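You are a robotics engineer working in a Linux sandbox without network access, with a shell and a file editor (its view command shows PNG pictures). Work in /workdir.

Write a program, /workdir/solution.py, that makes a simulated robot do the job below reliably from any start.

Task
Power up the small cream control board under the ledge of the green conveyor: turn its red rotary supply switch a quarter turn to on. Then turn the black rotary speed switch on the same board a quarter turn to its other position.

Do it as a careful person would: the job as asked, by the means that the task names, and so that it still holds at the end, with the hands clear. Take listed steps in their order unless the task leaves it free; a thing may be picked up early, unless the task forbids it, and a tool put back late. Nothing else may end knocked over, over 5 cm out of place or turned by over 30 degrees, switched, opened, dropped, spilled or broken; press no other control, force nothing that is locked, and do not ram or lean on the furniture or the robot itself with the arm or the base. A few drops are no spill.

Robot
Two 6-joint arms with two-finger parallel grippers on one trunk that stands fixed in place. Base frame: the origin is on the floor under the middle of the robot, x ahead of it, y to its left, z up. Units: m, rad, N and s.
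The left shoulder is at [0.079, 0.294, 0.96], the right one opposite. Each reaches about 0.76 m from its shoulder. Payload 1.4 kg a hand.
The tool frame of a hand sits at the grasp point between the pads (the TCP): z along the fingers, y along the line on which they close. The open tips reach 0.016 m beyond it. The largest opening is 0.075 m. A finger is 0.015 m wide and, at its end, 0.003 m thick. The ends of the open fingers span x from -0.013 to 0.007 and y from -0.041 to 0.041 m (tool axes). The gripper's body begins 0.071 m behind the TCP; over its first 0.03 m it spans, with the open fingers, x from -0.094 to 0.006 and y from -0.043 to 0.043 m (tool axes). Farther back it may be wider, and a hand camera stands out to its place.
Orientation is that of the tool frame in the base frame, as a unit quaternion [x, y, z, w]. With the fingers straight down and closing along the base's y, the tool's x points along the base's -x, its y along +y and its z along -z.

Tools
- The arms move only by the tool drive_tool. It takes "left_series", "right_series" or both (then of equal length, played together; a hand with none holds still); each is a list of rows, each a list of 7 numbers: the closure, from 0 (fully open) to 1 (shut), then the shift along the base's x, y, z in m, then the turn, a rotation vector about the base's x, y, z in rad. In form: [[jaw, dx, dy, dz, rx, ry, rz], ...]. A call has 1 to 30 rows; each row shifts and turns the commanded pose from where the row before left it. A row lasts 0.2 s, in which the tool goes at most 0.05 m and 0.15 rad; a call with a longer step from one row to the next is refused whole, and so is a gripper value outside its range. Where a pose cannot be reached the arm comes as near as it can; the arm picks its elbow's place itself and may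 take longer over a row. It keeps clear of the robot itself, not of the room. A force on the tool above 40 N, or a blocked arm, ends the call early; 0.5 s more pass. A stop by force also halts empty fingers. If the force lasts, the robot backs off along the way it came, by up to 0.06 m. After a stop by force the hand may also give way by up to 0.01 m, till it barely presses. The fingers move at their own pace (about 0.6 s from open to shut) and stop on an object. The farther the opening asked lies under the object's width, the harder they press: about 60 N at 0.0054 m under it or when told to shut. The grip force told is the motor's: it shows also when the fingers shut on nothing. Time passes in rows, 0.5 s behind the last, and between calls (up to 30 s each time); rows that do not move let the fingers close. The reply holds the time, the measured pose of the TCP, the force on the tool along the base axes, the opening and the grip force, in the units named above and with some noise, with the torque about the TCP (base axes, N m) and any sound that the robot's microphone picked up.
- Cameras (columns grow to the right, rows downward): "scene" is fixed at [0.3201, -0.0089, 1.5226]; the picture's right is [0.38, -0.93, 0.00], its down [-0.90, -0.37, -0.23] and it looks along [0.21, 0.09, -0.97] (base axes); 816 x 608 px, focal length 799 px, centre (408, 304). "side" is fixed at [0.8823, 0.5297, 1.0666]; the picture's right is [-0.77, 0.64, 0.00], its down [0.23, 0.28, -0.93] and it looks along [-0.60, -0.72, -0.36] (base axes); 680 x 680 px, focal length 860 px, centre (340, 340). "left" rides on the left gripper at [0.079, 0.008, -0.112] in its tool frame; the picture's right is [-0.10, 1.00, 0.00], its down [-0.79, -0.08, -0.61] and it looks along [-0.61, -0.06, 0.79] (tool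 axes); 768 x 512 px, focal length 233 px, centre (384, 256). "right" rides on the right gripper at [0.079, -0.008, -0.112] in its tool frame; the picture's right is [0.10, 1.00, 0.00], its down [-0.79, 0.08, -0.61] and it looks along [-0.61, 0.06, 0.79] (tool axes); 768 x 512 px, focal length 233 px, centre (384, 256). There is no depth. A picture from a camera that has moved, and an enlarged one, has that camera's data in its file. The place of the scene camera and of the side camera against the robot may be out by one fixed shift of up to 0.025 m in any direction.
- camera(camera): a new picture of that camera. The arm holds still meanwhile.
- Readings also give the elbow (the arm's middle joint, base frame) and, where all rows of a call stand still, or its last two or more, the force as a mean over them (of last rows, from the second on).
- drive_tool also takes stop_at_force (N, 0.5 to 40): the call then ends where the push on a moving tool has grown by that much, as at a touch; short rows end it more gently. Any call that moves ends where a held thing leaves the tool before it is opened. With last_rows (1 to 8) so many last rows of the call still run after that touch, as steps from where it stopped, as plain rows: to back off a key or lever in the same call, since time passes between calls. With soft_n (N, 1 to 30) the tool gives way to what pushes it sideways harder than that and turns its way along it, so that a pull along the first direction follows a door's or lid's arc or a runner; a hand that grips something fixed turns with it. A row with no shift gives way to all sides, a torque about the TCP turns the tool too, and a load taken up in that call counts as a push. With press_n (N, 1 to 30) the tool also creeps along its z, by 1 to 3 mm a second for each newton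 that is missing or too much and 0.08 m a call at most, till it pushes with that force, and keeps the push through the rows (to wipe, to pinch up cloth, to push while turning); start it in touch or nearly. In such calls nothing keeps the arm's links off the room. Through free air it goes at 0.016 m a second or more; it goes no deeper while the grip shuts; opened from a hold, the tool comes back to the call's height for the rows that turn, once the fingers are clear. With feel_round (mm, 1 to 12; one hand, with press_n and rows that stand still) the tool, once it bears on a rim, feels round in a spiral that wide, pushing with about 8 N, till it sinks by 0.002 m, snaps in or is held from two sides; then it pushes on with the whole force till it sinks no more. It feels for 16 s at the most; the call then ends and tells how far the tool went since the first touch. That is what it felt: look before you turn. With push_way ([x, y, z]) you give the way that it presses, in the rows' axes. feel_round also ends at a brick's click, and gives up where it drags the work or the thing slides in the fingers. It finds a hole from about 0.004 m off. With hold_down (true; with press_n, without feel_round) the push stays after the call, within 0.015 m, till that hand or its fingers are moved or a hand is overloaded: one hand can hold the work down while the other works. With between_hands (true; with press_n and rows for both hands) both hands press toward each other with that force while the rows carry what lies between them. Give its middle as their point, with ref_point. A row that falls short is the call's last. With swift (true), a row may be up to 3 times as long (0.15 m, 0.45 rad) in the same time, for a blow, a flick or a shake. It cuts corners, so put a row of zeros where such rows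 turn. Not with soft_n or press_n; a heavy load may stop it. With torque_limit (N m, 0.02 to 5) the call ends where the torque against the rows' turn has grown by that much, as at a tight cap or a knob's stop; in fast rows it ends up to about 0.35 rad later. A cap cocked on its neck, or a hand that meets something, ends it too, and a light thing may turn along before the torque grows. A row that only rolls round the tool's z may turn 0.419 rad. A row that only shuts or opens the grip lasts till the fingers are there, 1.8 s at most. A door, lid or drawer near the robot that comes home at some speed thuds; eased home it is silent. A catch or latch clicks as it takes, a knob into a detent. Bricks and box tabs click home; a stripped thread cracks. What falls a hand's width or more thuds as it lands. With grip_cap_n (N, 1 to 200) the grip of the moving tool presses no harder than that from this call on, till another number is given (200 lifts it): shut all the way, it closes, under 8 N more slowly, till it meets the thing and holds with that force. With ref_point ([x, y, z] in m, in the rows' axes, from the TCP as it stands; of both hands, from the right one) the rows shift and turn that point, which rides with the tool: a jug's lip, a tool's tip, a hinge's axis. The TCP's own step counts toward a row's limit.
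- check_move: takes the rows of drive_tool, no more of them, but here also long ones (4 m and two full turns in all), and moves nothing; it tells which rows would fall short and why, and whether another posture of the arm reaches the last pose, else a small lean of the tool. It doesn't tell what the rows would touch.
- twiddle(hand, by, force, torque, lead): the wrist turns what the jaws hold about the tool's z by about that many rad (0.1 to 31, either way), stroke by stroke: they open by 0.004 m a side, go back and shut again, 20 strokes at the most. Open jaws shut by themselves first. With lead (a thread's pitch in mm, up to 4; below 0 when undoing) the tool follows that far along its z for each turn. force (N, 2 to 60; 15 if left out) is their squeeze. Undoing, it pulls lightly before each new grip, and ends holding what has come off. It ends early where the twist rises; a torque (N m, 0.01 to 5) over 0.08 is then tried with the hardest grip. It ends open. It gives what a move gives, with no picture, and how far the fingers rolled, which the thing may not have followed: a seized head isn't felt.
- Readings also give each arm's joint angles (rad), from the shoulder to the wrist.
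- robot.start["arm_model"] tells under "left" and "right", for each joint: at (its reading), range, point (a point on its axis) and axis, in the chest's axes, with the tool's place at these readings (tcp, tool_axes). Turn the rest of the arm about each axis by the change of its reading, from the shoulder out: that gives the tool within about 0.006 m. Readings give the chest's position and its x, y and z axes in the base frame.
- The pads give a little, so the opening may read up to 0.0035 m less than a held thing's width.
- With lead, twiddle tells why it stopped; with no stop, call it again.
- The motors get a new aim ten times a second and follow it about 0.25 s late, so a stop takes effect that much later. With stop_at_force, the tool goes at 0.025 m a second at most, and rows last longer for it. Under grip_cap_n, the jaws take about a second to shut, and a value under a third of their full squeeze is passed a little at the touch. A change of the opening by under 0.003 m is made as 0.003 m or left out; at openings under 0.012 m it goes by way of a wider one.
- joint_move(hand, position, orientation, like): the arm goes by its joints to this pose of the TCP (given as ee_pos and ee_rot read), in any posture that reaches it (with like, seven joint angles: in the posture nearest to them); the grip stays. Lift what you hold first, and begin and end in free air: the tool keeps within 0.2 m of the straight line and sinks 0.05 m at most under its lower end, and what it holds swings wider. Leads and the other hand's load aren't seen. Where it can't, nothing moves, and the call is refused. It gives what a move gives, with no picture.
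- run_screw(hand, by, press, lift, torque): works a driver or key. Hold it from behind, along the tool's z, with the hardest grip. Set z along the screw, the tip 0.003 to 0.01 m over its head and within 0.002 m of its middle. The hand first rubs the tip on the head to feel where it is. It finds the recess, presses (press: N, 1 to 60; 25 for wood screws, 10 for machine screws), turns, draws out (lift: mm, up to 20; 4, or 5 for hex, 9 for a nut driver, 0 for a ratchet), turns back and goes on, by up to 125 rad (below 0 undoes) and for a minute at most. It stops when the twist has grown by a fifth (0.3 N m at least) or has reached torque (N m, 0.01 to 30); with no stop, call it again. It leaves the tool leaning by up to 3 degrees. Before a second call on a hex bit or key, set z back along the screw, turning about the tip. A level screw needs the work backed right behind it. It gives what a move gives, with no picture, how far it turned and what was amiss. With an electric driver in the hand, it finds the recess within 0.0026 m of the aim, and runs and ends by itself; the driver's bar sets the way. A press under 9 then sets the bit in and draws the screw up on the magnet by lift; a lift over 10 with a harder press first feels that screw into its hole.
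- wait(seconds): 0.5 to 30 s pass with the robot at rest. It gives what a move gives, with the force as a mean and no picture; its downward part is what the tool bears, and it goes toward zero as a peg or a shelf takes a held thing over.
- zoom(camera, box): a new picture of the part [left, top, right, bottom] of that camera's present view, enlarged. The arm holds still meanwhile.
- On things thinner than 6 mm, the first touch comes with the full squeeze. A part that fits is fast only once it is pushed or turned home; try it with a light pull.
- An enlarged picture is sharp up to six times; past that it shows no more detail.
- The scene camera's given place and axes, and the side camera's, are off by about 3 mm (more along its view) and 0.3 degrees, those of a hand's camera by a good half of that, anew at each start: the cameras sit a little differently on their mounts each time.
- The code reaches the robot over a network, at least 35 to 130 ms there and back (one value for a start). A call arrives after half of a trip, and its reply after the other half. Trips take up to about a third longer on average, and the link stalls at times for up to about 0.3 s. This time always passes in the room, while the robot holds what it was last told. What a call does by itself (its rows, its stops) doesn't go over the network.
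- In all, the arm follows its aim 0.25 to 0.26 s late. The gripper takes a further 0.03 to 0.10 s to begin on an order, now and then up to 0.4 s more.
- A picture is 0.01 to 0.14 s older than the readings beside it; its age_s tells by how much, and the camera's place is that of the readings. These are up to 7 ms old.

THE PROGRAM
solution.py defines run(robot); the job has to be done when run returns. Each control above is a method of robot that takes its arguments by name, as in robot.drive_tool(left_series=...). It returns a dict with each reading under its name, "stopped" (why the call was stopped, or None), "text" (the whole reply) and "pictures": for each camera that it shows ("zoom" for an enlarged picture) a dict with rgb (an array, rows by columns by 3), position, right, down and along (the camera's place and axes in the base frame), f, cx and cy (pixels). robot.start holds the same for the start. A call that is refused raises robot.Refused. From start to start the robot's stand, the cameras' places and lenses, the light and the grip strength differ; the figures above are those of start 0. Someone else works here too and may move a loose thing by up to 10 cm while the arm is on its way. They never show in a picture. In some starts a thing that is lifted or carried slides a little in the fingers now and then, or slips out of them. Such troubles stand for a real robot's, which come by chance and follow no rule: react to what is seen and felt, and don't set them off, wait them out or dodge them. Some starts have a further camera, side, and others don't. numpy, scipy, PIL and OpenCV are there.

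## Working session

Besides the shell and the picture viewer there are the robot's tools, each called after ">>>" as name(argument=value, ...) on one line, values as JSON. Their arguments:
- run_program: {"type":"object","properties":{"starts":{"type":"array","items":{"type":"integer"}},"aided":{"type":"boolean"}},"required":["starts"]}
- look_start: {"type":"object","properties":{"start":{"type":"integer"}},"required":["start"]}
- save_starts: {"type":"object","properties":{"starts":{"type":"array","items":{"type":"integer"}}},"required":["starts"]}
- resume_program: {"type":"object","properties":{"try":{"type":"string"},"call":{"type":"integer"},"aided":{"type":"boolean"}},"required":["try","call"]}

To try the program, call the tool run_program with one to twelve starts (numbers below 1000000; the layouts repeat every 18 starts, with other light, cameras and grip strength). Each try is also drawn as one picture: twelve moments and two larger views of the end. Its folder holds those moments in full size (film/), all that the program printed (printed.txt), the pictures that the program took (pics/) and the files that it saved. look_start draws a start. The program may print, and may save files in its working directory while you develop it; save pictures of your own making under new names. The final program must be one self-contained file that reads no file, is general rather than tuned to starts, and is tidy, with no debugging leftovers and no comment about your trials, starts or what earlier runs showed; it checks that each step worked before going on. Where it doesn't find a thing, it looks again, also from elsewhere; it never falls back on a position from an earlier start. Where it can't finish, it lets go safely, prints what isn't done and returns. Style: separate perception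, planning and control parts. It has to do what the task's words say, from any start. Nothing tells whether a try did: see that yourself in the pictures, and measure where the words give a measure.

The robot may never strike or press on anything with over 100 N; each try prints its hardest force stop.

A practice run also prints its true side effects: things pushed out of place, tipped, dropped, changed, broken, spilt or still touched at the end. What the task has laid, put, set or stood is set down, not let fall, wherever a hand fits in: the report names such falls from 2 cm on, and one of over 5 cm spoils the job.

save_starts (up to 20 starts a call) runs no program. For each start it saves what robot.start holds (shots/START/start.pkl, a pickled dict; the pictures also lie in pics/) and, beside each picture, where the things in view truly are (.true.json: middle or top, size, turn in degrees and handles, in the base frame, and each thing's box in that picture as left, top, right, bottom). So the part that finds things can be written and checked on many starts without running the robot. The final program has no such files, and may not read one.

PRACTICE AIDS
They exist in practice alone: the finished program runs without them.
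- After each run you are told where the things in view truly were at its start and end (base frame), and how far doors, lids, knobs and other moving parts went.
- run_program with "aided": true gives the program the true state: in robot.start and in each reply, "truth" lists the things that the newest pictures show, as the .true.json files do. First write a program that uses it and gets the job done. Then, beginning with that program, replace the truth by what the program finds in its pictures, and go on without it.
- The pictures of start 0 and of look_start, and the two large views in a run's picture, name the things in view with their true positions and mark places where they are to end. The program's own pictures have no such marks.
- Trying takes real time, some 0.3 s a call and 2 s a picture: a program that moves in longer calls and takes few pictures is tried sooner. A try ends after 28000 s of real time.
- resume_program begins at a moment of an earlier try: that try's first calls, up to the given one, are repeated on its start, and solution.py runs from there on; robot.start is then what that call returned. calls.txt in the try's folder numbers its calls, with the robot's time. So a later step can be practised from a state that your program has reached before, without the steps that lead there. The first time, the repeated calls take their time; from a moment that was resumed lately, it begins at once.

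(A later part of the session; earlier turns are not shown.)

```bash
cd /workdir && ls && wc -l core.py && cat core.py
```

```text
cal.pkl
cal.py
core.py
dbg.py
devtail.py
k2.py
kin.py
mont.py
percep.py
pics
rect.py
replay.py
runs
shots
solution.py
start0
t1.py
t2.py
t3.py
t4.py
tile.py
view
702 core.py
"""Turn the conveyor board's supply switch on, then its speed switch to the other position.

Perception fits a model of the board to camera pictures, planning turns a fitted board into
tool poses, and control steers a hand to them, looking again after each move.
"""
import itertools
from dataclasses import dataclass, field

import cv2
import numpy as np
from scipy.ndimage import gaussian_filter1d, map_coordinates
from scipy.spatial.transform import Rotation

MM = 1e-3
DEG = np.pi / 180
X, Y, Z = np.eye(3)


def turn(vector):
    return Rotation.from_rotvec(vector).as_matrix()


def turn_between(start, end):
    return Rotation.from_matrix(end @ start.T).as_rotvec()


def unit(vector):
    return vector / np.linalg.norm(vector, axis=-1, keepdims=True)


@dataclass
class Pose:
    """A place and three axes (the columns) in the base frame."""
    origin: np.ndarray
    axes: np.ndarray

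    def place(self, points):
        return self.origin + np.asarray(points) @ self.axes.T

    def local(self, points):
        return (np.asarray(points) - self.origin) @ self.axes


# ----------------------------------------------------------------------------------------------
# The board's shape, in mm. Its x runs along the row of controls from the supply switch's axle,
# its y up the sloping face and its z out of the face. A switch's angle counts clockwise from
# the pointer at nine o'clock (OFF, SLOW) to the pointer at twelve (ON, FAST).
# ----------------------------------------------------------------------------------------------

ALONG_ROW = {"power": 0.0, "start": 62.0, "stop": 124.0, "speed": 192.0}
SWITCHES = ("power", "speed")
QUARTER = 90 * DEG
FACE_SLOPE = 30 * DEG
FACE_ENDS, FACE_FOOT, FACE_TOP = (-35.0, 340.0), -41.9, 50.0
DISC_TOP, WING_TOP, WING_THICKNESS = 6.8, 29.4, 10.9
BUTTON_RADIUS = 11.6
POINTER_SPAN = (-16.2, -3.8)


@dataclass
class Part:
    """A convex piece of the board, and the colour cue that is higher on it than around it."""
    owner: str
    kind: str
    cue: str
    corners: np.ndarray

    @property
    def turns(self):
        return self.kind in ("wing", "pointer")


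def ring(radius, *heights):
    angles = np.arange(24) * 15 * DEG
    return np.array([(radius * np.cos(a), radius * np.sin(a), h) for h in heights for a in angles])


def block(xs, ys, zs):
    return np.array(list(itertools.product(xs, ys, zs)), float)


def board_parts():
    half, bevel = WING_THICKNESS / 2, 2.1
    long, short, wide, narrow = (-18, 18), (bevel - 18, 18 - bevel), (-half, half), (bevel - half, half - bevel)
    sides = (DISC_TOP, WING_TOP - bevel)
    wing = np.r_[block(long, narrow, sides), block(short, wide, sides), block(short, narrow, [WING_TOP])]
    pointer = block(POINTER_SPAN, (-1.15, 1.15), [WING_TOP + 0.15])
    cap = np.r_[ring(BUTTON_RADIUS, 3.8, 10.2), ring(9.3, 12.7)]
    parts = [Part("face", "foot", "light", block(FACE_ENDS, (FACE_FOOT, FACE_TOP), [0])),
             Part("face", "stripe", "red", block(FACE_ENDS, (45.5, FACE_TOP), [0])),
             Part("display", "display", "dark", block((235.4, 333.0), (-20.8, 20.8), (0, 1.3))),
             Part("power", "collar", "yellow", ring(19.8, 0.0, 1.0))]
    for name, cue in (("start", "green"), ("stop", "red")):
        parts.append(Part(name, "button", cue, cap + ALONG_ROW[name] * X))
    for name, cue in (("power", "red"), ("speed", "dark")):
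        axle = ALONG_ROW[name] * X
        parts += [Part(name, "disc", cue, ring(15.6, 1.0, DISC_TOP) + axle),
                  Part(name, "wing", cue, wing + axle),
                  Part(name, "pointer", "white", pointer + axle)]
    return parts


PARTS = board_parts()
BLOB_MIDDLE = {name: ALONG_ROW[name] * X + height * Z for name, height in (("power", 14), ("start", 7), ("stop", 7))}


@dataclass
class Board:
    """The board's pose and the angles of its switches."""
    pose: Pose
    angle: dict = field(default_factory=lambda: dict.fromkeys(SWITCHES, 0.0))

    @property
    def normal(self):
        return self.pose.axes[:, 2]

    def place(self, points, turning_with=None):
        """Base-frame places of points of the board, or of points that turn with a switch."""
        if turning_with:
            axle = ALONG_ROW[turning_with] * X
            points = axle + (points - axle) @ turn(self.angle[turning_with] * Z)
        return self.pose.place(MM * points)

    def on_axle(self, name, height):
        return self.place(ALONG_ROW[name] * X + height * Z)

    def nudged(self, step, about):
        """The board shifted by step[:3], turned by step[3:6], its switches turned by step[6:]."""
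        spin = turn(step[3:6])
        pose = Pose(about + spin @ (self.pose.origin - about) + step[:3], spin @ self.pose.axes)
        return Board(pose, {name: self.angle[name] + by for name, by in zip(SWITCHES, step[6:])})


# ----------------------------------------------------------------------------------------------
# Perception
# ----------------------------------------------------------------------------------------------

GOOD_FIT = 0.7          # share of the model's visible outline that has to lie on edges
FIT_STAGES = (          # the kinds of parts used, and how far to search for their edges (mm)
    (("button", "disc", "collar"), (6, 4)),
    (("button", "disc", "collar", "stripe", "display"), (10, 8, 5)),
    (("button", "disc", "collar", "stripe", "display", "foot"), (3, 2)),
)


class View:
    """A picture with its camera, its colour cues and the hand's solids that stand in it."""

    def __init__(self, picture, solids=()):
        u, _, vt = np.linalg.svd(np.array([picture[key] for key in ("right", "down", "along")], float).T)
        self.pose = Pose(np.asarray(picture["position"], float), u @ vt)
        self.f = float(picture["f"])
        self.centre = np.array([picture["cx"], picture["cy"]], float) - 0.5
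        self.rgb = cv2.GaussianBlur(np.asarray(picture["rgb"], np.float32), (0, 0), 0.7)
        self.size = np.array(self.rgb.shape[1::-1])
        red, green, blue = np.moveaxis(self.rgb, 2, 0)
        grey = (red + green + blue) / 3
        self.cues = {"red": red - green, "green": green - red, "yellow": green - blue,
                     "light": grey, "dark": -grey, "white": (green + blue) / 2}
        self.screens = [pixels[hull_order(pixels)] for pixels in map(self.project, solids)]

    def project(self, points):
        local = self.pose.local(points)
        return self.centre + self.f * local[..., :2] / np.maximum(local[..., 2:], 0.01)

    def pixels_per_mm(self, points):
        return self.f * MM / np.maximum(self.pose.local(points)[..., 2], 0.01)

    def point_at(self, pixel, depth):
        return self.pose.place(depth * np.r_[(pixel - self.centre) / self.f, 1.0])

    def shows(self, points):
        """Which points lie in the picture and clear of the hand."""
        pixels = self.project(points)
        shown = np.all((pixels > 3) & (pixels < self.size - 4), axis=1) & (self.pose.local(points)[:, 2] > 0.04)
        for screen in self.screens:
            shown &= distance_outside(screen, pixels) > 2 * self.pixels_per_mm(points)
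        return shown

    def sample(self, cue, pixels):
        return map_coordinates(self.cues[cue], [pixels[..., 1], pixels[..., 0]], order=1, mode="nearest")


def hull_order(pixels):
    return cv2.convexHull(pixels.astype(np.float32), returnPoints=False, clockwise=False)[:, 0]


def outward_normals(hull):
    along = unit(np.roll(hull, -1, axis=0) - hull)
    return np.c_[along[:, 1], -along[:, 0]]


def distance_outside(hull, pixels):
    return np.einsum("nej,ej->ne", pixels[:, None] - hull, outward_normals(hull)).max(axis=1)


def hand_solids(tool, opening):
    """Corners of the two fingers and of the gripper's body."""
    inner = opening / 2
    finger = np.r_[block((-0.012, 0.007), (inner, inner + 0.004), [0.016]),
                   block((-0.06, 0.008), (inner, inner + 0.027), (-0.071, -0.06))]
    body = block((-0.094, 0.012), (-0.05, 0.05), (-0.101, -0.068))
    return [tool.place(solid) for solid in (finger, finger * (1, -1, 1), body)]


@dataclass
class Marks:
    """Model points that should show at the given pixels, measured along the given directions."""
    part: Part
    points: np.ndarray
    pixels: np.ndarray
    directions: np.ndarray
    sought: int = 0

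    def placed(self, board):
        return board.place(self.points, self.part.owner if self.part and self.part.turns else None)

    def misses(self, view, board):
        return np.sum((view.project(self.placed(board)) - self.pixels) * self.directions, axis=1)


def adjust(view, board, marks, slack, freedom, rounds=3):
    """Robust damped least squares on the board's pose and its switches' angles.

    slack is the miss (mm) from which a mark counts less; freedom damps the eight steps.
    """
    def misses(candidate):
        return np.concatenate([m.misses(view, candidate) for m in marks])

    for _ in range(rounds):
        points = np.concatenate([m.placed(board) for m in marks])
        about, miss = points.mean(axis=0), misses(board)
        slopes = np.array([(misses(board.nudged(1e-5 * e, about)) - miss) / 1e-5 for e in np.eye(8)])
        weighted = slopes / (np.maximum(slack * view.pixels_per_mm(points), 0.4) ** 2 + miss ** 2)
        board = board.nudged(-np.linalg.solve(weighted @ slopes.T + np.diag(freedom ** -2.0), weighted @ miss), about)
    return board


def visible_outline(view, board, part, hulls):
    """Evenly spaced model points on a part's silhouette that nothing covers, with their normals."""
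    order, hull = hulls[id(part)]
    corners = part.corners[order]
    sides = np.roll(corners, -1, axis=0) - corners
    lengths = np.linalg.norm(sides, axis=1)
    ends = np.cumsum(lengths)
    spacing = np.clip(ends[-1] / 50, 1.0, 5.0)
    run = np.arange(spacing / 2, ends[-1], spacing)
    side = np.searchsorted(ends, run)
    points = corners[side] + sides[side] * (1 - (ends[side] - run) / lengths[side])[:, None]
    placed = board.place(points, part.owner if part.turns else None)
    pixels, keep = view.project(placed), view.shows(placed)
    if part.owner == "face":
        keep &= points[:, 1] < part.corners[:, 1].min() + 0.01
    if part.kind != "pointer":
        margin = 1.5 * np.maximum(view.pixels_per_mm(placed), 1)
        for other in PARTS:
            if other is not part and other.kind in ("button", "disc", "wing", "display"):
                keep &= distance_outside(hulls[id(other)][1], pixels) > margin
    return points[keep], placed[keep], outward_normals(hull)[side][keep]


def find_edges(view, cue, placed, normals, reach):
    """Where the cue drops most steeply along each outward normal, and whether that is an edge."""
    pixels = view.project(placed)
    span = np.maximum(reach * view.pixels_per_mm(placed), 2.5)
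    steps, step = np.linspace(-1, 1, 41, retstep=True)
    profile = view.sample(cue, pixels[:, None] + (span[:, None] * steps)[..., None] * normals[:, None])
    drop = -gaussian_filter1d(profile, 1.5, axis=1, order=1, mode="nearest") / (span * step)[:, None]
    before, here, after = drop[:, :-2], drop[:, 1:-1], drop[:, 2:]
    peaks = np.where((here >= before) & (here >= after), here * (1 - 0.4 * steps[1:-1] ** 2), 0)
    best = (np.arange(len(pixels)), peaks.argmax(axis=1))
    fine = 0.5 * (after[best] - before[best]) / np.maximum(2 * here[best] - before[best] - after[best], 1e-6)
    offset = (steps[1:-1][best[1]] + step * fine.clip(-1, 1)) * span
    return pixels + offset[:, None] * normals, peaks[best] > 2.0


def edge_marks(view, board, reach, kinds=None):
    hulls = {}
    for part in PARTS:
        pixels = view.project(board.place(part.corners, part.owner if part.turns else None))
        order = hull_order(pixels)
        hulls[id(part)] = order, pixels[order]
    marks = []
    for part in PARTS:
        if (kinds is None or part.kind in kinds) and len(hulls[id(part)][0]) > 2:
            points, placed, normals = visible_outline(view, board, part, hulls)
            if len(points):
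                pixels, found = find_edges(view, part.cue, placed, normals, reach)
                marks.append(Marks(part, points[found], pixels[found], normals[found], len(points)))
    return marks


def fit_edges(view, board, reaches, kinds=None):
    freedom = np.r_[[0.01] * 3, [2 * DEG] * 3, [6 * DEG] * 2]
    for reach in reaches:
        marks = edge_marks(view, board, reach, kinds)
        if sum(len(m.points) for m in marks) >= 15:
            board = adjust(view, board, marks, 0.15 * reach, freedom)
    return board


def share_on_edges(view, board, marks, fewest):
    """The share of the sought outline that lies within a millimetre or a pixel of an edge."""
    hits = sum(np.sum(np.abs(m.misses(view, board)) < np.maximum(view.pixels_per_mm(m.placed(board)), 1))
               for m in marks)
    return hits / max(sum(m.sought for m in marks), fewest)


def pointer_angle(view, board, name):
    """The angle at which a white line best stands out from a wing's top, or None if none does."""
    line = block(np.linspace(POINTER_SPAN[0] + 1, POINTER_SPAN[1] - 1, 8), [0], [WING_TOP]) + ALONG_ROW[name] * X
    strips = np.concatenate([line, line + 3.2 * Y, line - 3.2 * Y, line + 17 * X])
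    best, best_contrast = None, 12.0
    for angle in np.arange(-20, 111, 3) * DEG:
        placed = Board(board.pose, {name: angle}).place(strips, name)
        if view.shows(placed[:len(line)]).all():
            white, *around = view.sample("white", view.project(placed)).reshape(4, -1)
            contrast = np.mean(white - np.max(around, axis=0))
            if contrast > best_contrast:
                best, best_contrast = angle, contrast
    return best


@dataclass
class Sighting:
    """A board fitted to one picture, how well it fits, and the switches whose pointers were read."""
    board: Board
    quality: float
    read: set


def fit_board(view, board):
    for kinds, reaches in FIT_STAGES:
        board = fit_edges(view, board, reaches, kinds)
    pointers = {name: pointer_angle(view, board, name) for name in SWITCHES}
    pointers = {name: angle for name, angle in pointers.items() if angle is not None}
    board = fit_edges(view, Board(board.pose, {**board.angle, **pointers}), (3, 2, 2))
    marks = edge_marks(view, board, 2)
    controls = [m for m in marks if m.part.owner in ALONG_ROW]
    quality = min(share_on_edges(view, board, marks, 120), share_on_edges(view, board, controls, 40))
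    read = {name for name in pointers
            if share_on_edges(view, board, [m for m in marks if m.part.owner == name and m.part.turns], 25) > 0.6}
    return Sighting(board, quality, read)


def colour_blobs(view, channel, purity):
    """Middles and radii (pixels) of the compact patches in which one colour channel dominates."""
    own = view.rgb[..., channel]
    mask = (own - np.delete(view.rgb, channel, axis=2).max(axis=2) > purity * (own + 20)).astype(np.uint8)
    mask = cv2.morphologyEx(mask, cv2.MORPH_OPEN, np.ones((3, 3), np.uint8))
    _, _, stats, middles = cv2.connectedComponentsWithStats(mask)
    return [(middle, np.sqrt(area / np.pi)) for (_, _, width, height, area), middle in zip(stats[1:], middles[1:])
            if area >= 20 and area > 0.3 * max(width, height) ** 2]


def fit_blobs(view, board, blobs, freedom):
    """The board that puts the named controls on their blobs, or None if their sizes gainsay it."""
    marks = [Marks(None, np.array([BLOB_MIDDLE[name]] * 2), np.array([middle] * 2), np.eye(2))
             for name, (middle, _) in blobs.items()]
    board = adjust(view, board, marks, 2.0, freedom, rounds=12)
    for (name, (_, radius)), mark in zip(blobs.items(), marks):
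        scale = view.pixels_per_mm(mark.placed(board))[0]
        size = radius / scale / (17.5 if name == "power" else BUTTON_RADIUS)
        if not 0.7 < size < 1.45 or np.abs(mark.misses(view, board)).max() > 4 * scale:
            return None
    return board


def first_guesses(view, expected):
    """Boards that explain a green blob and the red blobs beside it."""
    facing_robot = Pose(np.zeros(3), turn(FACE_SLOPE * Y) @ np.c_[-Y, Z, -X])
    like = expected or Board(facing_robot)
    freedom = np.r_[[0.1] * 3, 1 * DEG, 1 * DEG, (2 if expected else 15) * DEG, 1, 1]
    reds = colour_blobs(view, 0, 0.45)
    for green in colour_blobs(view, 1, 0.22):
        spot = view.point_at(green[0], view.f * BUTTON_RADIUS * MM / green[1])
        if expected and np.linalg.norm(spot - expected.place(BLOB_MIDDLE["start"])) > 0.15:
            continue
        board = Board(Pose(spot - like.pose.axes @ (MM * BLOB_MIDDLE["start"]), like.pose.axes), like.angle)
        near = [red for red in reds if np.linalg.norm(red[0] - green[0]) < 9 * green[1] and red[1] > 0.5 * green[1]]
        choices = [{"power": a, "stop": b} for a, b in itertools.permutations(near, 2)]
        choices += [{name: red} for red in near for name in ("power", "stop")]
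        for choice in choices:
            guess = fit_blobs(view, board, {"start": green, **choice}, freedom)
            if guess and guess.normal @ like.normal > np.cos(50 * DEG):
                yield guess
    if expected:
        yield expected


def sight_board(view, expected=None):
    """The best fit of the board to a picture, or None if no fit is good."""
    best = None
    for guess in itertools.islice(first_guesses(view, expected), 12):
        sighting = fit_board(view, guess)
        if sighting.quality > (best.quality if best else GOOD_FIT):
            best = sighting
        if sighting.quality > 0.85:
            break
    return best


# ----------------------------------------------------------------------------------------------
# Planning
# ----------------------------------------------------------------------------------------------

PAD = np.array([-0.003, 0.0, 0.008])    # middle of the gripping part of the pads, tool frame
LEAN = 11 * DEG                         # brings the offset wrist onto the switch's axle
FINGERS_DOWN = np.c_[-X, Y, -Z]
SURVEY, NEAR, HOVER, GRIP = 140.0, 75.0, 48.0, 21.5     # heights of the pads over the face, mm
SURVEY_PLACES = ((QUARTER, SURVEY), (0.6 * QUARTER, 0.85 * SURVEY), (0.2 * QUARTER, SURVEY))
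FULL_OPENING, WORK_OPENING = 0.075, 0.056


def wing_pose(board, name, angle, height):
    """The tool pose with the pads on a switch's axle, square to its wing as it lies at that angle."""
    square_to_upright_wing = np.c_[-Y, -X, -Z]
    axes = board.pose.axes @ turn((QUARTER - angle) * Z) @ square_to_upright_wing @ turn(-LEAN * Y)
    return Pose(board.on_axle(name, height) - axes @ PAD, axes)


def held_angle(board, tool):
    """The angle of a wing that lies flat between the pads."""
    across = board.pose.axes.T @ tool.axes[:, 1]
    return np.arctan2(-across[0], -across[1])


def is_near(board, tool, goal, sideways, height, degrees):
    """Whether the pads are within so many mm of the goal, along and off the face, and turned like it."""
    shift = board.pose.axes.T @ (goal.place(PAD) - tool.place(PAD)) / MM
    spin = np.linalg.norm(turn_between(tool.axes, goal.axes))
    return np.linalg.norm(shift[:2]) < sideways and abs(shift[2]) < height and spin < degrees * DEG


def goal_angle(name, angle):
    """The supply switch goes to ON, the speed switch to the position that it is not in."""
    return QUARTER if name == "power" or angle < QUARTER / 2 else 0.0


def hand_for(board, name):
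    """The hand at the switch's end of the board, unless the switch lies well over on the other side."""
    reach_across = 0.03 if name == "power" else -0.03
    return "left" if board.on_axle(name, 0)[1] + reach_across > 0 else "right"


def parking_pose(side):
    """Fingers down, in front of the hand's own shoulder."""
    return Pose(np.array([0.32, 0.27 if side == "left" else -0.27, 0.97]), FINGERS_DOWN)


def search_poses(side):
    """Poses near the body from which a hand's camera looks ahead, under the ledge."""
    sign = 1 if side == "left" else -1
    return [Pose(np.array([0.48, sign * out, height]), turn(-pitch * Y) @ FINGERS_DOWN)
            for out, height, pitch in ((0.12, 0.84, 55 * DEG), (0.30, 0.80, 65 * DEG))]


def still_rows(opening, count):
    return [[1 - opening / FULL_OPENING] + [0.0] * 6] * count


def even_rows(opening, shift, spin, stride=0.03, swing=0.12):
    """Equal rows that add up to a shift and a turn, then one that lets the arm settle."""
    count = int(np.ceil(max(np.linalg.norm(shift) / stride, np.linalg.norm(spin) / swing, 1)))
    settle = still_rows(opening, 1)
    return [settle[0][:1] + (np.r_[shift, spin] / count).tolist()] * count + settle


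# ----------------------------------------------------------------------------------------------
# Control
# ----------------------------------------------------------------------------------------------

ATTEMPTS = 4
ANGLE_TOLERANCE = 4 * DEG
TOUCH_FORCE = 25.0      # N, above what the joints' friction shows
TORQUE_LIMIT = 1.0      # N m


class Failure(Exception):
    """A step did not work."""


class Hand:
    """One arm with its gripper and camera."""

    def __init__(self, robot, side):
        self.robot, self.side = robot, side
        self.reading = robot.start
        self.asked_opening = WORK_OPENING

    @property
    def tool(self):
        return Pose(np.array(self.reading[self.side + "_ee_pos"], float),
                    Rotation.from_quat(self.reading[self.side + "_ee_rot"]).as_matrix())

    @property
    def opening(self):
        return self.reading[self.side + "_grip_width"]

    def drive(self, rows, **options):
        """Plays the rows and returns why they were stopped, if they were."""
        for first in range(0, len(rows), 30):
            self.reading = self.robot.drive_tool(**{self.side + "_series": rows[first:first + 30]}, **options)
            if self.reading["stopped"]:
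                break
        return self.reading["stopped"]

    def move_to(self, goal, stride=0.03, **options):
        tool = self.tool
        shift, spin = goal.origin - tool.origin, turn_between(tool.axes, goal.axes)
        return self.drive(even_rows(self.asked_opening, shift, spin, stride), **options)

    def travel_to(self, goal):
        """A move through free air, where any stop is a failure."""
        stopped = self.move_to(goal)
        if stopped:
            raise Failure(f"the {self.side} arm was stopped on its way ({stopped})")

    def turn_about(self, point, spin):
        rows = even_rows(self.asked_opening, np.zeros(3), spin, swing=0.08)
        return self.drive(rows, ref_point=(point - self.tool.origin).tolist(), torque_limit=TORQUE_LIMIT)

    def set_opening(self, opening):
        """Shuts or opens the fingers and waits until they have come to rest."""
        self.asked_opening = opening
        for _ in range(3):
            self.drive(still_rows(opening, 4))
            if abs(self.opening - opening) < 0.005 or (opening == 0 and self.opening < 0.02):
                break

    def park(self):
        self.travel_to(parking_pose(self.side))

    def view(self):
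        picture = self.robot.camera(camera=self.side)["pictures"][self.side]
        return View(picture, hand_solids(self.tool, self.opening))


class SwitchTurner:
    """Works one switch with one hand.

    The arm's readings are off by an amount that changes with its posture, so the board is kept
    as this hand's camera last saw it: poses planned from that carry the same error.
    """

    def __init__(self, hand, name, board):
        self.hand, self.name, self.board = hand, name, board
        self.angle = None
        self.goal = QUARTER if name == "power" else None

    @property
    def done(self):
        return None not in (self.angle, self.goal) and abs(self.angle - self.goal) < ANGLE_TOLERANCE

    def look(self):
        sighting = sight_board(self.hand.view(), self.board)
        if sighting:
            self.board = sighting.board
        TRACE(self, sighting)
        return sighting

    def pose_at(self, height):
        return wing_pose(self.board, self.name, self.angle, height)

    def is_at(self, height, *tolerances):
        return is_near(self.board, self.hand.tool, self.pose_at(height), *tolerances)

    def survey(self):
        """Reads the switch's angle from a distance, from other places too if need be."""
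        self.angle = None
        for roll, height in SURVEY_PLACES:
            self.hand.travel_to(wing_pose(self.board, self.name, roll, height))
            sighting = self.look()
            if sighting and self.name in sighting.read:
                self.angle = self.board.angle[self.name]
                return
        raise Failure(f"the {self.name} switch could not be made out")

    def line_up(self):
        """Brings the open fingers just over the wing, correcting by what the camera sees."""
        for height in (NEAR,) + (HOVER,) * 5:
            if self.hand.move_to(self.pose_at(height)) or not (self.look() or self.look()):
                return False
            if self.is_at(HOVER, 3, 6, 2.5):
                return True
        return self.is_at(HOVER, 6, 8, 5)

    def straddle(self):
        """Lowers the open fingers to both sides of the wing."""
        for _ in range(5):
            touched = self.hand.move_to(self.pose_at(GRIP), stride=0.005, stop_at_force=TOUCH_FORCE)
            self.look()
            if touched or self.is_at(GRIP, 2, 2, 2):
                break
        return self.is_at(GRIP, 4, 4, 4)

    def grip(self):
        """Shuts the fingers and tells whether the wing lies flat between them."""
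        self.hand.set_opening(0.0)
        return abs(self.hand.opening - WING_THICKNESS * MM) < 0.005

    def twist(self):
        """Turns the wing most of the way, then by what the camera shows to be left."""
        if self.goal is None:
            self.goal = goal_angle(self.name, self.angle)
        way = np.sign(self.goal - self.angle)
        for short_by in (10 * DEG, 0.0, 0.0, 0.0):
            step = way * (self.goal - held_angle(self.board, self.hand.tool)) - short_by
            if step < 0.8 * DEG:
                continue
            if self.hand.turn_about(self.board.on_axle(self.name, GRIP), -way * step * self.board.normal):
                return
            self.board.angle[self.name] = held_angle(self.board, self.hand.tool)
            self.look()

    def let_go(self):
        """Opens the fingers and draws them straight off the board."""
        self.hand.set_opening(WORK_OPENING)
        tool = self.hand.tool
        lift = max(NEAR * MM - self.board.pose.local(tool.place(PAD))[2], 0.0)
        self.hand.move_to(Pose(tool.origin + lift * self.board.normal, tool.axes), stride=0.012)

    def work(self):
        """Turns the switch until it is seen to stay in its position with the hand off it."""
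        self.survey()
        for _ in range(ATTEMPTS):
            if self.done:
                break
            try:
                if self.line_up() and self.straddle() and self.grip():
                    self.twist()
            finally:
                self.let_go()
            self.survey()
        if not self.done:
            raise Failure(f"the {self.name} switch did not get to its position")
        self.hand.park()


def fixed_views(robot):
    for name in ("scene", "side"):
        if name in robot.start["pictures"]:
            yield View(robot.camera(camera=name)["pictures"][name])


def search_views(hands):
    for hand in hands:
        for pose in search_poses(hand.side):
            hand.travel_to(pose)
            yield hand.view()
        hand.park()


def find_board(robot, hands):
    """Looks for the board with the fixed cameras, then with the hands' cameras from several poses."""
    for view in itertools.chain(fixed_views(robot), search_views(hands)):
        sighting = sight_board(view)
        if sighting:
            for hand in hands:
                if np.linalg.norm(hand.tool.origin - parking_pose(hand.side).origin) > 0.05:
                    hand.park()
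            return sighting.board
    raise Failure("the control board was not found")


def seem_out_of_position(robot, board, turners):
    """The turners whose switches a fixed camera shows well away from their goals."""
    for view in fixed_views(robot):
        sighting = sight_board(view, board)
        if sighting:
            return [turner for turner in turners if turner.name in sighting.read
                    and abs(sighting.board.angle[turner.name] - turner.goal) > 3 * ANGLE_TOLERANCE]
    return []


def withdraw(robot, hands):
    for hand in hands:
        try:
            hand.set_opening(WORK_OPENING)
            hand.park()
        except (Failure, robot.Refused) as problem:
            print(f"The {hand.side} hand could not be parked: {problem}.")


def run(robot):
    hands = {side: Hand(robot, side) for side in ("left", "right")}
    turners = []
    try:
        for hand in hands.values():
            hand.park()
        board = find_board(robot, hands.values())
        turners = [SwitchTurner(hands[hand_for(board, name)], name, board) for name in SWITCHES]
        for turner in turners:
            turner.work()
        for turner in seem_out_of_position(robot, board, turners):
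            turner.work()
        print("Done: the supply switch is on and the speed switch is in its other position.")
    except (Failure, robot.Refused) as problem:
        withdraw(robot, hands.values())
        finished = [turner.name for turner in turners if turner.done]
        missing = [f"turning the {name} switch" for name in SWITCHES if name not in finished]
        print(f"Stopped, because {problem}. Not done: {', '.join(missing) or 'the final check'}.")
```

```bash
cd /workdir && cat devtail.py && cat runs/004_start2/printed.txt | head -150 && cat runs/004_start2/calls.txt
```

```text
# ---- development only ----
import pickle, time
_LOG = []
def TRACE(t, s):
    tool = t.hand.tool
    p = t.board.pose.local(tool.place(PAD)) / MM - ALONG_ROW[t.name] * X
    ang = held_angle(t.board, tool)
    tilt = t.board.pose.axes.T @ turn_between(wing_pose(t.board, t.name, ang, 0).axes, tool.axes) / DEG
    print(f"   look {t.name} q={s.quality if s else -1:.2f} read={sorted(s.read) if s else None} knob={t.board.angle[t.name]/DEG:.1f} pad={p.round(1)} tool={ang/DEG:.1f} tilt={tilt[:2].round(1)} org={(t.board.pose.origin*1000).round(1)}")
class _Spy:
    def __init__(s, r): s._r = r; s.start = r.start; s.Refused = r.Refused; s.n = 0; _LOG.append(('start', {}, r.start))
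    def __getattr__(s, name):
        def call(**kw):
            r = getattr(s._r, name)(**kw); s.n += 1
            _LOG.append((name, kw, r))
            if name in ('drive_tool', 'wait'):
                for h in ('left', 'right'):
                    rows = kw.get(h + '_series')
                    if rows:
                        tot = np.sum(rows, 0)
                        extra = [l for l in r['text'].split('\n') if not l.startswith(('left', 'right', 'chest', 'clock'))]
                        print(f"{s.n} t={r['clock']} {h} n={len(rows)} jaw={rows[-1][0]:.2f} d={(tot[1:4]*1000).round(1)} w={np.linalg.norm(tot[4:])/DEG:.1f} F={r[h+'_force']} T={r[h+'_ft_torque']} w={r[h+'_grip_width']} g={r[h+'_gripper_force']} stop={r['stopped']} {extra}")
            return r
        return call
_run = run
def run(robot):
    t0 = time.process_time()
    try:
        _run(_Spy(robot))
    finally:
        print('cpu', round(time.process_time() - t0, 1))
        pickle.dump(_LOG, open('log.pkl', 'wb'))
1 t=1.9 left n=6 jaw=0.25 d=[ 16.  129.8  12. ] w=0.4 F=[3.3, -0.8, 0.5] T=[0.05, -0.01, 0.03] w=0.056 g=0.1 stop=None []
2 t=3.9 right n=7 jaw=0.25 d=[   6.1 -158.1   18.7] w=0.5 F=[2.0, 0.9, 0.0] T=[-0.01, 0.0, -0.04] w=0.056 g=0.0 stop=None []
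4 t=7.6 left n=14 jaw=0.25 d=[ 268.1 -161.5 -192.4] w=71.6 F=[-4.1, 2.1, 3.5] T=[-0.01, 0.05, -0.02] w=0.056 g=0.1 stop=None []
   look power q=0.92 read=['power', 'speed'] knob=-0.5 pad=[ -3.1  13.1 167.6] tool=92.4 tilt=[2.5 0.6] org=[731.  102.1 681.6]
6 t=11.6 left n=15 jaw=0.25 d=[ 73.8  -9.9 -56. ] w=92.9 F=[-2.1, 0.5, 3.1] T=[0.06, 0.08, 0.01] w=0.056 g=0.0 stop=None []
   look power q=0.99 read=['power'] knob=-0.4 pad=[12.6 -5.4 76.8] tool=1.2 tilt=[-0.3 -0.3] org=[735.1 113.2 686.6]
8 t=13.2 left n=3 jaw=0.25 d=[ 27.1  12.6 -11.3] w=1.7 F=[-4.3, 0.6, 3.0] T=[0.0, -0.01, 0.03] w=0.056 g=0.1 stop=None []
   look power q=0.99 read=['power'] knob=-0.2 pad=[-0.3 -0.1 49.6] tool=-0.8 tilt=[0.3 0.1] org=[735.9 112.8 688.2]
10 t=15.5 left n=7 jaw=0.25 d=[ 24.   -0.6 -14.6] w=0.4 F=[-5.8, 1.1, 2.7] T=[-0.02, -0.1, 0.07] w=0.056 g=0.0 stop=None []
   look power q=0.99 read=['power'] knob=0.1 pad=[ 0.4  0.2 19.3] tool=-0.9 tilt=[ 0.3 -0.1] org=[736.6 113.1 689.1]
12 t=16.8 left n=2 jaw=0.25 d=[-1.9  0.4  1. ] w=0.5 F=[-0.6, -0.2, 0.3] T=[-0.01, -0.06, 0.05] w=0.056 g=0.1 stop=None []
   look power q=0.99 read=['power'] knob=0.0 pad=[ 0.7 -1.4 19.3] tool=-0.5 tilt=[ 0.1 -0.2] org=[736.6 113.3 689.3]
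14 t=18.1 left n=2 jaw=0.25 d=[-1.1  0.8  2.4] w=0.2 F=[3.9, -0.9, -1.6] T=[-0.02, -0.05, -0.01] w=0.056 g=0.0 stop=None []
   look power q=0.98 read=['power'] knob=-0.3 pad=[-0.4 -7.1 19.7] tool=-0.1 tilt=[-1. -0.] org=[736.6 113.7 689.5]
16 t=19.7 left n=3 jaw=0.25 d=[2.2 0.1 6.9] w=1.1 F=[3.1, -0.6, -1.8] T=[0.04, 0.01, -0.02] w=0.056 g=0.1 stop=None []
   look power q=0.96 read=['power'] knob=-0.5 pad=[ -4.5 -13.5  20.2] tool=-0.0 tilt=[-1.5  0.3] org=[737.  113.5 690.1]
18 t=21.4 left n=4 jaw=0.25 d=[ 5.9 -3.7 12.3] w=1.7 F=[1.3, -0.9, -1.9] T=[0.02, 0.01, -0.02] w=0.056 g=0.0 stop=None []
   look power q=0.97 read=['power'] knob=-0.3 pad=[-3.6 -4.2 20.6] tool=-0.3 tilt=[-0.5  0.5] org=[736.6 111.3 690.2]
20 t=23.1 left n=4 jaw=0.25 d=[0. 0. 0.] w=0.0 F=[0.2, -0.1, -2.1] T=[-0.01, 0.0, -0.03] w=0.056 g=0.1 stop=None []
21 t=25.0 left n=6 jaw=0.25 d=[-46.3   0.7  28.6] w=0.0 F=[5.0, -2.0, -3.3] T=[0.04, 0.06, -0.05] w=0.056 g=0.1 stop=None []
22 t=28.6 left n=15 jaw=0.25 d=[-59.4   0.   26. ] w=90.6 F=[6.3, -3.4, -5.9] T=[0.01, 0.06, 0.08] w=0.056 g=0.0 stop=None []
   look power q=0.97 read=['power', 'speed'] knob=-0.2 pad=[ -6.2  10.  137.6] tool=88.8 tilt=[-0.4  0. ] org=[732.1 103.3 683.7]
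24 t=32.4 left n=14 jaw=0.25 d=[ 50.1 -12.2 -37.6] w=89.0 F=[-1.0, 1.3, 0.1] T=[-0.03, -0.07, -0.04] w=0.056 g=0.1 stop=None []
   look power q=1.00 read=['power'] knob=-0.5 pad=[13.7  9.7 83.4] tool=0.7 tilt=[0.9 0.1] org=[734.7 111.9 686.6]
26 t=34.0 left n=3 jaw=0.25 d=[ 24.7  12.7 -27.7] w=1.2 F=[-5.1, 2.0, 3.3] T=[0.03, -0.02, 0.02] w=0.056 g=0.0 stop=None []
   look power q=1.00 read=['power'] knob=-0.1 pad=[ 1.2 -0.6 49.9] tool=-0.3 tilt=[-0.1  0.3] org=[735.6 112.9 688.2]
28 t=36.3 left n=7 jaw=0.25 d=[ 24.4   0.9 -14.5] w=0.4 F=[-6.8, 1.7, 2.9] T=[0.02, -0.05, 0.01] w=0.056 g=0.0 stop=None []
   look power q=0.99 read=['power'] knob=-0.2 pad=[ 2.1 -1.3 19.4] tool=-0.4 tilt=[-0.1 -0.3] org=[736.6 113.1 688.9]
30 t=37.6 left n=2 jaw=0.25 d=[-1.1  2.2  2.1] w=0.4 F=[0.7, -0.7, 0.6] T=[0.0, 0.0, 0.04] w=0.056 g=0.0 stop=None []
   look power q=0.98 read=['power'] knob=0.0 pad=[-0.9 -1.1 18.5] tool=-0.4 tilt=[-0.1 -0.1] org=[736.7 113.4 689.5]
32 t=39.0 left n=2 jaw=0.25 d=[-1.9 -0.8  2.6] w=0.3 F=[-2.9, 1.4, 2.0] T=[-0.08, -0.06, -0.03] w=0.056 g=0.0 stop=None []
   look power q=0.94 read=['power'] knob=-0.6 pad=[ -3.2 -11.1  20. ] tool=0.2 tilt=[-0.7  0.1] org=[736.8 113.2 689.4]
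34 t=40.8 left n=4 jaw=0.25 d=[ 4.6 -2.6 10.3] w=0.8 F=[4.6, -1.6, -3.5] T=[0.02, -0.03, 0.01] w=0.056 g=0.1 stop=None []
   look power q=0.96 read=['power'] knob=-0.9 pad=[ -3.3 -10.   19.9] tool=0.2 tilt=[-0.8  0.1] org=[736.7 112.7 690.3]
36 t=42.5 left n=4 jaw=0.25 d=[ 3.9 -2.7  9.4] w=0.9 F=[-1.3, 0.5, -2.2] T=[-0.03, -0.11, -0.04] w=0.056 g=0.1 stop=None []
   look power q=0.97 read=['power'] knob=0.2 pad=[-2.6 -1.1 20.9] tool=-0.2 tilt=[-0.6  0.3] org=[736.3 110.5 690.2]
38 t=44.4 left n=4 jaw=1.00 d=[0. 0. 0.] w=0.0 F=[-1.2, 0.4, 0.4] T=[0.08, -0.8, -0.03] w=0.0111 g=59.8 stop=None []
39 t=48.8 left n=19 jaw=1.00 d=[0. 0. 0.] w=80.1 F=[-0.6, -0.5, 0.1] T=[0.07, -0.11, 0.33] w=0.0109 g=60.0 stop=None []
   look power q=0.96 read=['speed'] knob=79.3 pad=[-1.2  1.9 21.6] tool=78.7 tilt=[-1.6 -0.6] org=[736.2 107.7 688.5]
41 t=50.7 left n=4 jaw=1.00 d=[0. 0. 0.] w=11.3 F=[11.9, -5.0, -2.0] T=[0.34, -0.04, 0.76] w=0.0111 g=60.3 stop=None ['heard: click']
   look power q=0.93 read=['speed'] knob=90.5 pad=[-0.5  2.6 21.7] tool=90.0 tilt=[-1.7 -0.6] org=[736.  108.4 688.4]
43 t=52.7 left n=4 jaw=0.25 d=[0. 0. 0.] w=0.0 F=[0.8, 0.0, -1.4] T=[-0.05, 0.06, 0.01] w=0.0566 g=0.0 stop=None []
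44 t=54.5 left n=6 jaw=0.25 d=[-45.3   0.9  28.3] w=0.0 F=[5.1, -1.1, -2.7] T=[0.03, 0.08, -0.08] w=0.0566 g=0.0 stop=None []
45 t=56.0 left n=4 jaw=0.25 d=[-61.3  -1.9  26.7] w=1.3 F=[4.4, -0.9, -3.1] T=[0.05, 0.07, -0.05] w=0.0566 g=0.0 stop=None []
   look power q=0.94 read=['power', 'speed'] knob=90.4 pad=[ -4.4   7.5 138.3] tool=89.8 tilt=[ 0.3 -0.1] org=[731.8 103.1 683.6]
47 t=60.1 left n=15 jaw=0.25 d=[-290.3  159.5  206.4] w=69.0 F=[-0.7, -0.6, -1.1] T=[0.01, -0.05, 0.06] w=0.0566 g=0.0 stop=None []
48 t=63.5 right n=14 jaw=0.25 d=[ 270.8  188.2 -191.6] w=71.9 F=[-3.7, -3.2, 2.7] T=[0.04, 0.0, 0.06] w=0.056 g=0.0 stop=None []
   look speed q=0.93 read=['power', 'speed'] knob=0.3 pad=[ -1.    3.6 143.2] tool=88.9 tilt=[-0.5 -1.2] org=[720.5 114.3 712.4]
50 t=67.5 right n=14 jaw=0.25 d=[ 60.2  -3.4 -32.4] w=88.6 F=[-4.1, -1.8, 2.5] T=[0.09, -0.05, -0.03] w=0.056 g=0.0 stop=None []
   look speed q=0.92 read=['power', 'speed'] knob=-0.8 pad=[-8.5  6.2 81. ] tool=0.2 tilt=[0.8 0.8] org=[722.9 105.8 710.3]
52 t=69.1 right n=3 jaw=0.25 d=[ 25.8  -7.5 -21.6] w=1.2 F=[-9.2, -3.8, 4.9] T=[0.0, -0.09, 0.01] w=0.056 g=0.1 stop=None []
   look speed q=0.89 read=['speed'] knob=-1.5 pad=[-2.2  0.3 47.3] tool=0.3 tilt=[ 0.3 -0.1] org=[722.6 104.8 710. ]
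54 t=71.6 right n=7 jaw=0.25 d=[ 22.5  -1.7 -12.8] w=0.3 F=[-5.4, -2.1, 4.1] T=[0.06, -0.1, -0.03] w=0.056 g=0.0 stop=None []
   look speed q=0.88 read=['speed'] knob=-1.1 pad=[ 0.8  0.3 23.2] tool=0.7 tilt=[0.  0.1] org=[722.4 103.8 709.6]
56 t=73.8 right n=4 jaw=1.00 d=[0. 0. 0.] w=0.0 F=[-3.8, 0.1, 2.4] T=[-0.07, -0.57, -0.23] w=0.0109 g=59.6 stop=None []
57 t=78.2 right n=19 jaw=1.00 d=[0. 0. 0.] w=79.6 F=[-3.5, 1.2, 4.3] T=[-0.04, 0.39, 0.14] w=0.0109 g=60.2 stop=None []
   look speed q=0.93 read=['power', 'speed'] knob=78.4 pad=[ 1.8 -0.9 22.3] tool=78.8 tilt=[-0.4 -0.3] org=[721.4 106.2 710.6]
59 t=79.9 right n=4 jaw=1.00 d=[0. 0. 0.] w=11.2 F=[-3.2, 0.5, 3.8] T=[-0.05, 0.04, 0.25] w=0.0109 g=59.7 stop=None ['heard: click']
   look speed q=0.94 read=['power', 'speed'] knob=89.5 pad=[ 1.3 -1.4 22.2] tool=90.1 tilt=[-0.1 -0.2] org=[721.4 106.4 710.9]
61 t=82.1 right n=4 jaw=0.25 d=[0. 0. 0.] w=0.0 F=[-0.5, 0.6, 1.4] T=[-0.07, 0.01, -0.02] w=0.0564 g=0.1 stop=None []
62 t=83.9 right n=6 jaw=0.25 d=[-47.1  -1.5  25.6] w=0.0 F=[4.0, 1.4, -4.1] T=[-0.05, 0.09, 0.09] w=0.0564 g=0.1 stop=None []
63 t=85.3 right n=4 jaw=0.25 d=[-51.2   5.8  52.3] w=1.6 F=[3.7, 2.1, -3.3] T=[-0.01, 0.08, 0.05] w=0.0564 g=0.1 stop=None []
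   look speed q=0.89 read=['power', 'speed'] knob=90.0 pad=[  5.6   3.4 137.7] tool=90.1 tilt=[ 0.3 -0.2] org=[720.9 113.5 713.9]
65 t=89.0 right n=14 jaw=0.25 d=[-276.8 -181.6  193.7] w=72.5 F=[-1.0, 0.5, -1.4] T=[-0.04, -0.04, -0.02] w=0.0564 g=0.1 stop=None []
Done: the supply switch is on and the speed switch is in its other position.
cpu 6.1
1 1.9 s drive_tool
2 3.9 s drive_tool
3 4.0 s camera
4 7.6 s drive_tool
5 7.8 s camera
6 11.6 s drive_tool
7 11.7 s camera
8 13.2 s drive_tool
9 13.3 s camera
10 15.5 s drive_tool
11 15.6 s camera
12 16.8 s drive_tool
13 16.9 s camera
14 18.1 s drive_tool
15 18.2 s camera
16 19.7 s drive_tool
17 19.8 s camera
18 21.4 s drive_tool
19 21.6 s camera
20 23.1 s drive_tool
21 25.0 s drive_tool
22 28.6 s drive_tool
23 28.7 s camera
24 32.4 s drive_tool
25 32.5 s camera
26 34.0 s drive_tool
27 34.1 s camera
28 36.3 s drive_tool
29 36.4 s camera
30 37.6 s drive_tool
31 37.7 s camera
32 39.0 s drive_tool
33 39.1 s camera
34 40.8 s drive_tool
35 40.9 s camera
36 42.5 s drive_tool
37 42.6 s camera
38 44.4 s drive_tool
39 48.8 s drive_tool
40 49.0 s camera
41 50.7 s drive_tool
42 50.9 s camera
43 52.7 s drive_tool
44 54.5 s drive_tool
45 56.0 s drive_tool
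46 56.1 s camera
47 60.1 s drive_tool
48 63.5 s drive_tool
49 63.9 s camera
50 67.5 s drive_tool
51 67.7 s camera
52 69.1 s drive_tool
53 69.2 s camera
54 71.6 s drive_tool
55 71.7 s camera
56 73.8 s drive_tool
57 78.2 s drive_tool
58 78.3 s camera
59 79.9 s drive_tool
60 80.0 s camera
61 82.1 s drive_tool
62 83.9 s drive_tool
63 85.3 s drive_tool
64 85.4 s camera
65 89.0 s drive_tool
66 89.2 s camera
```

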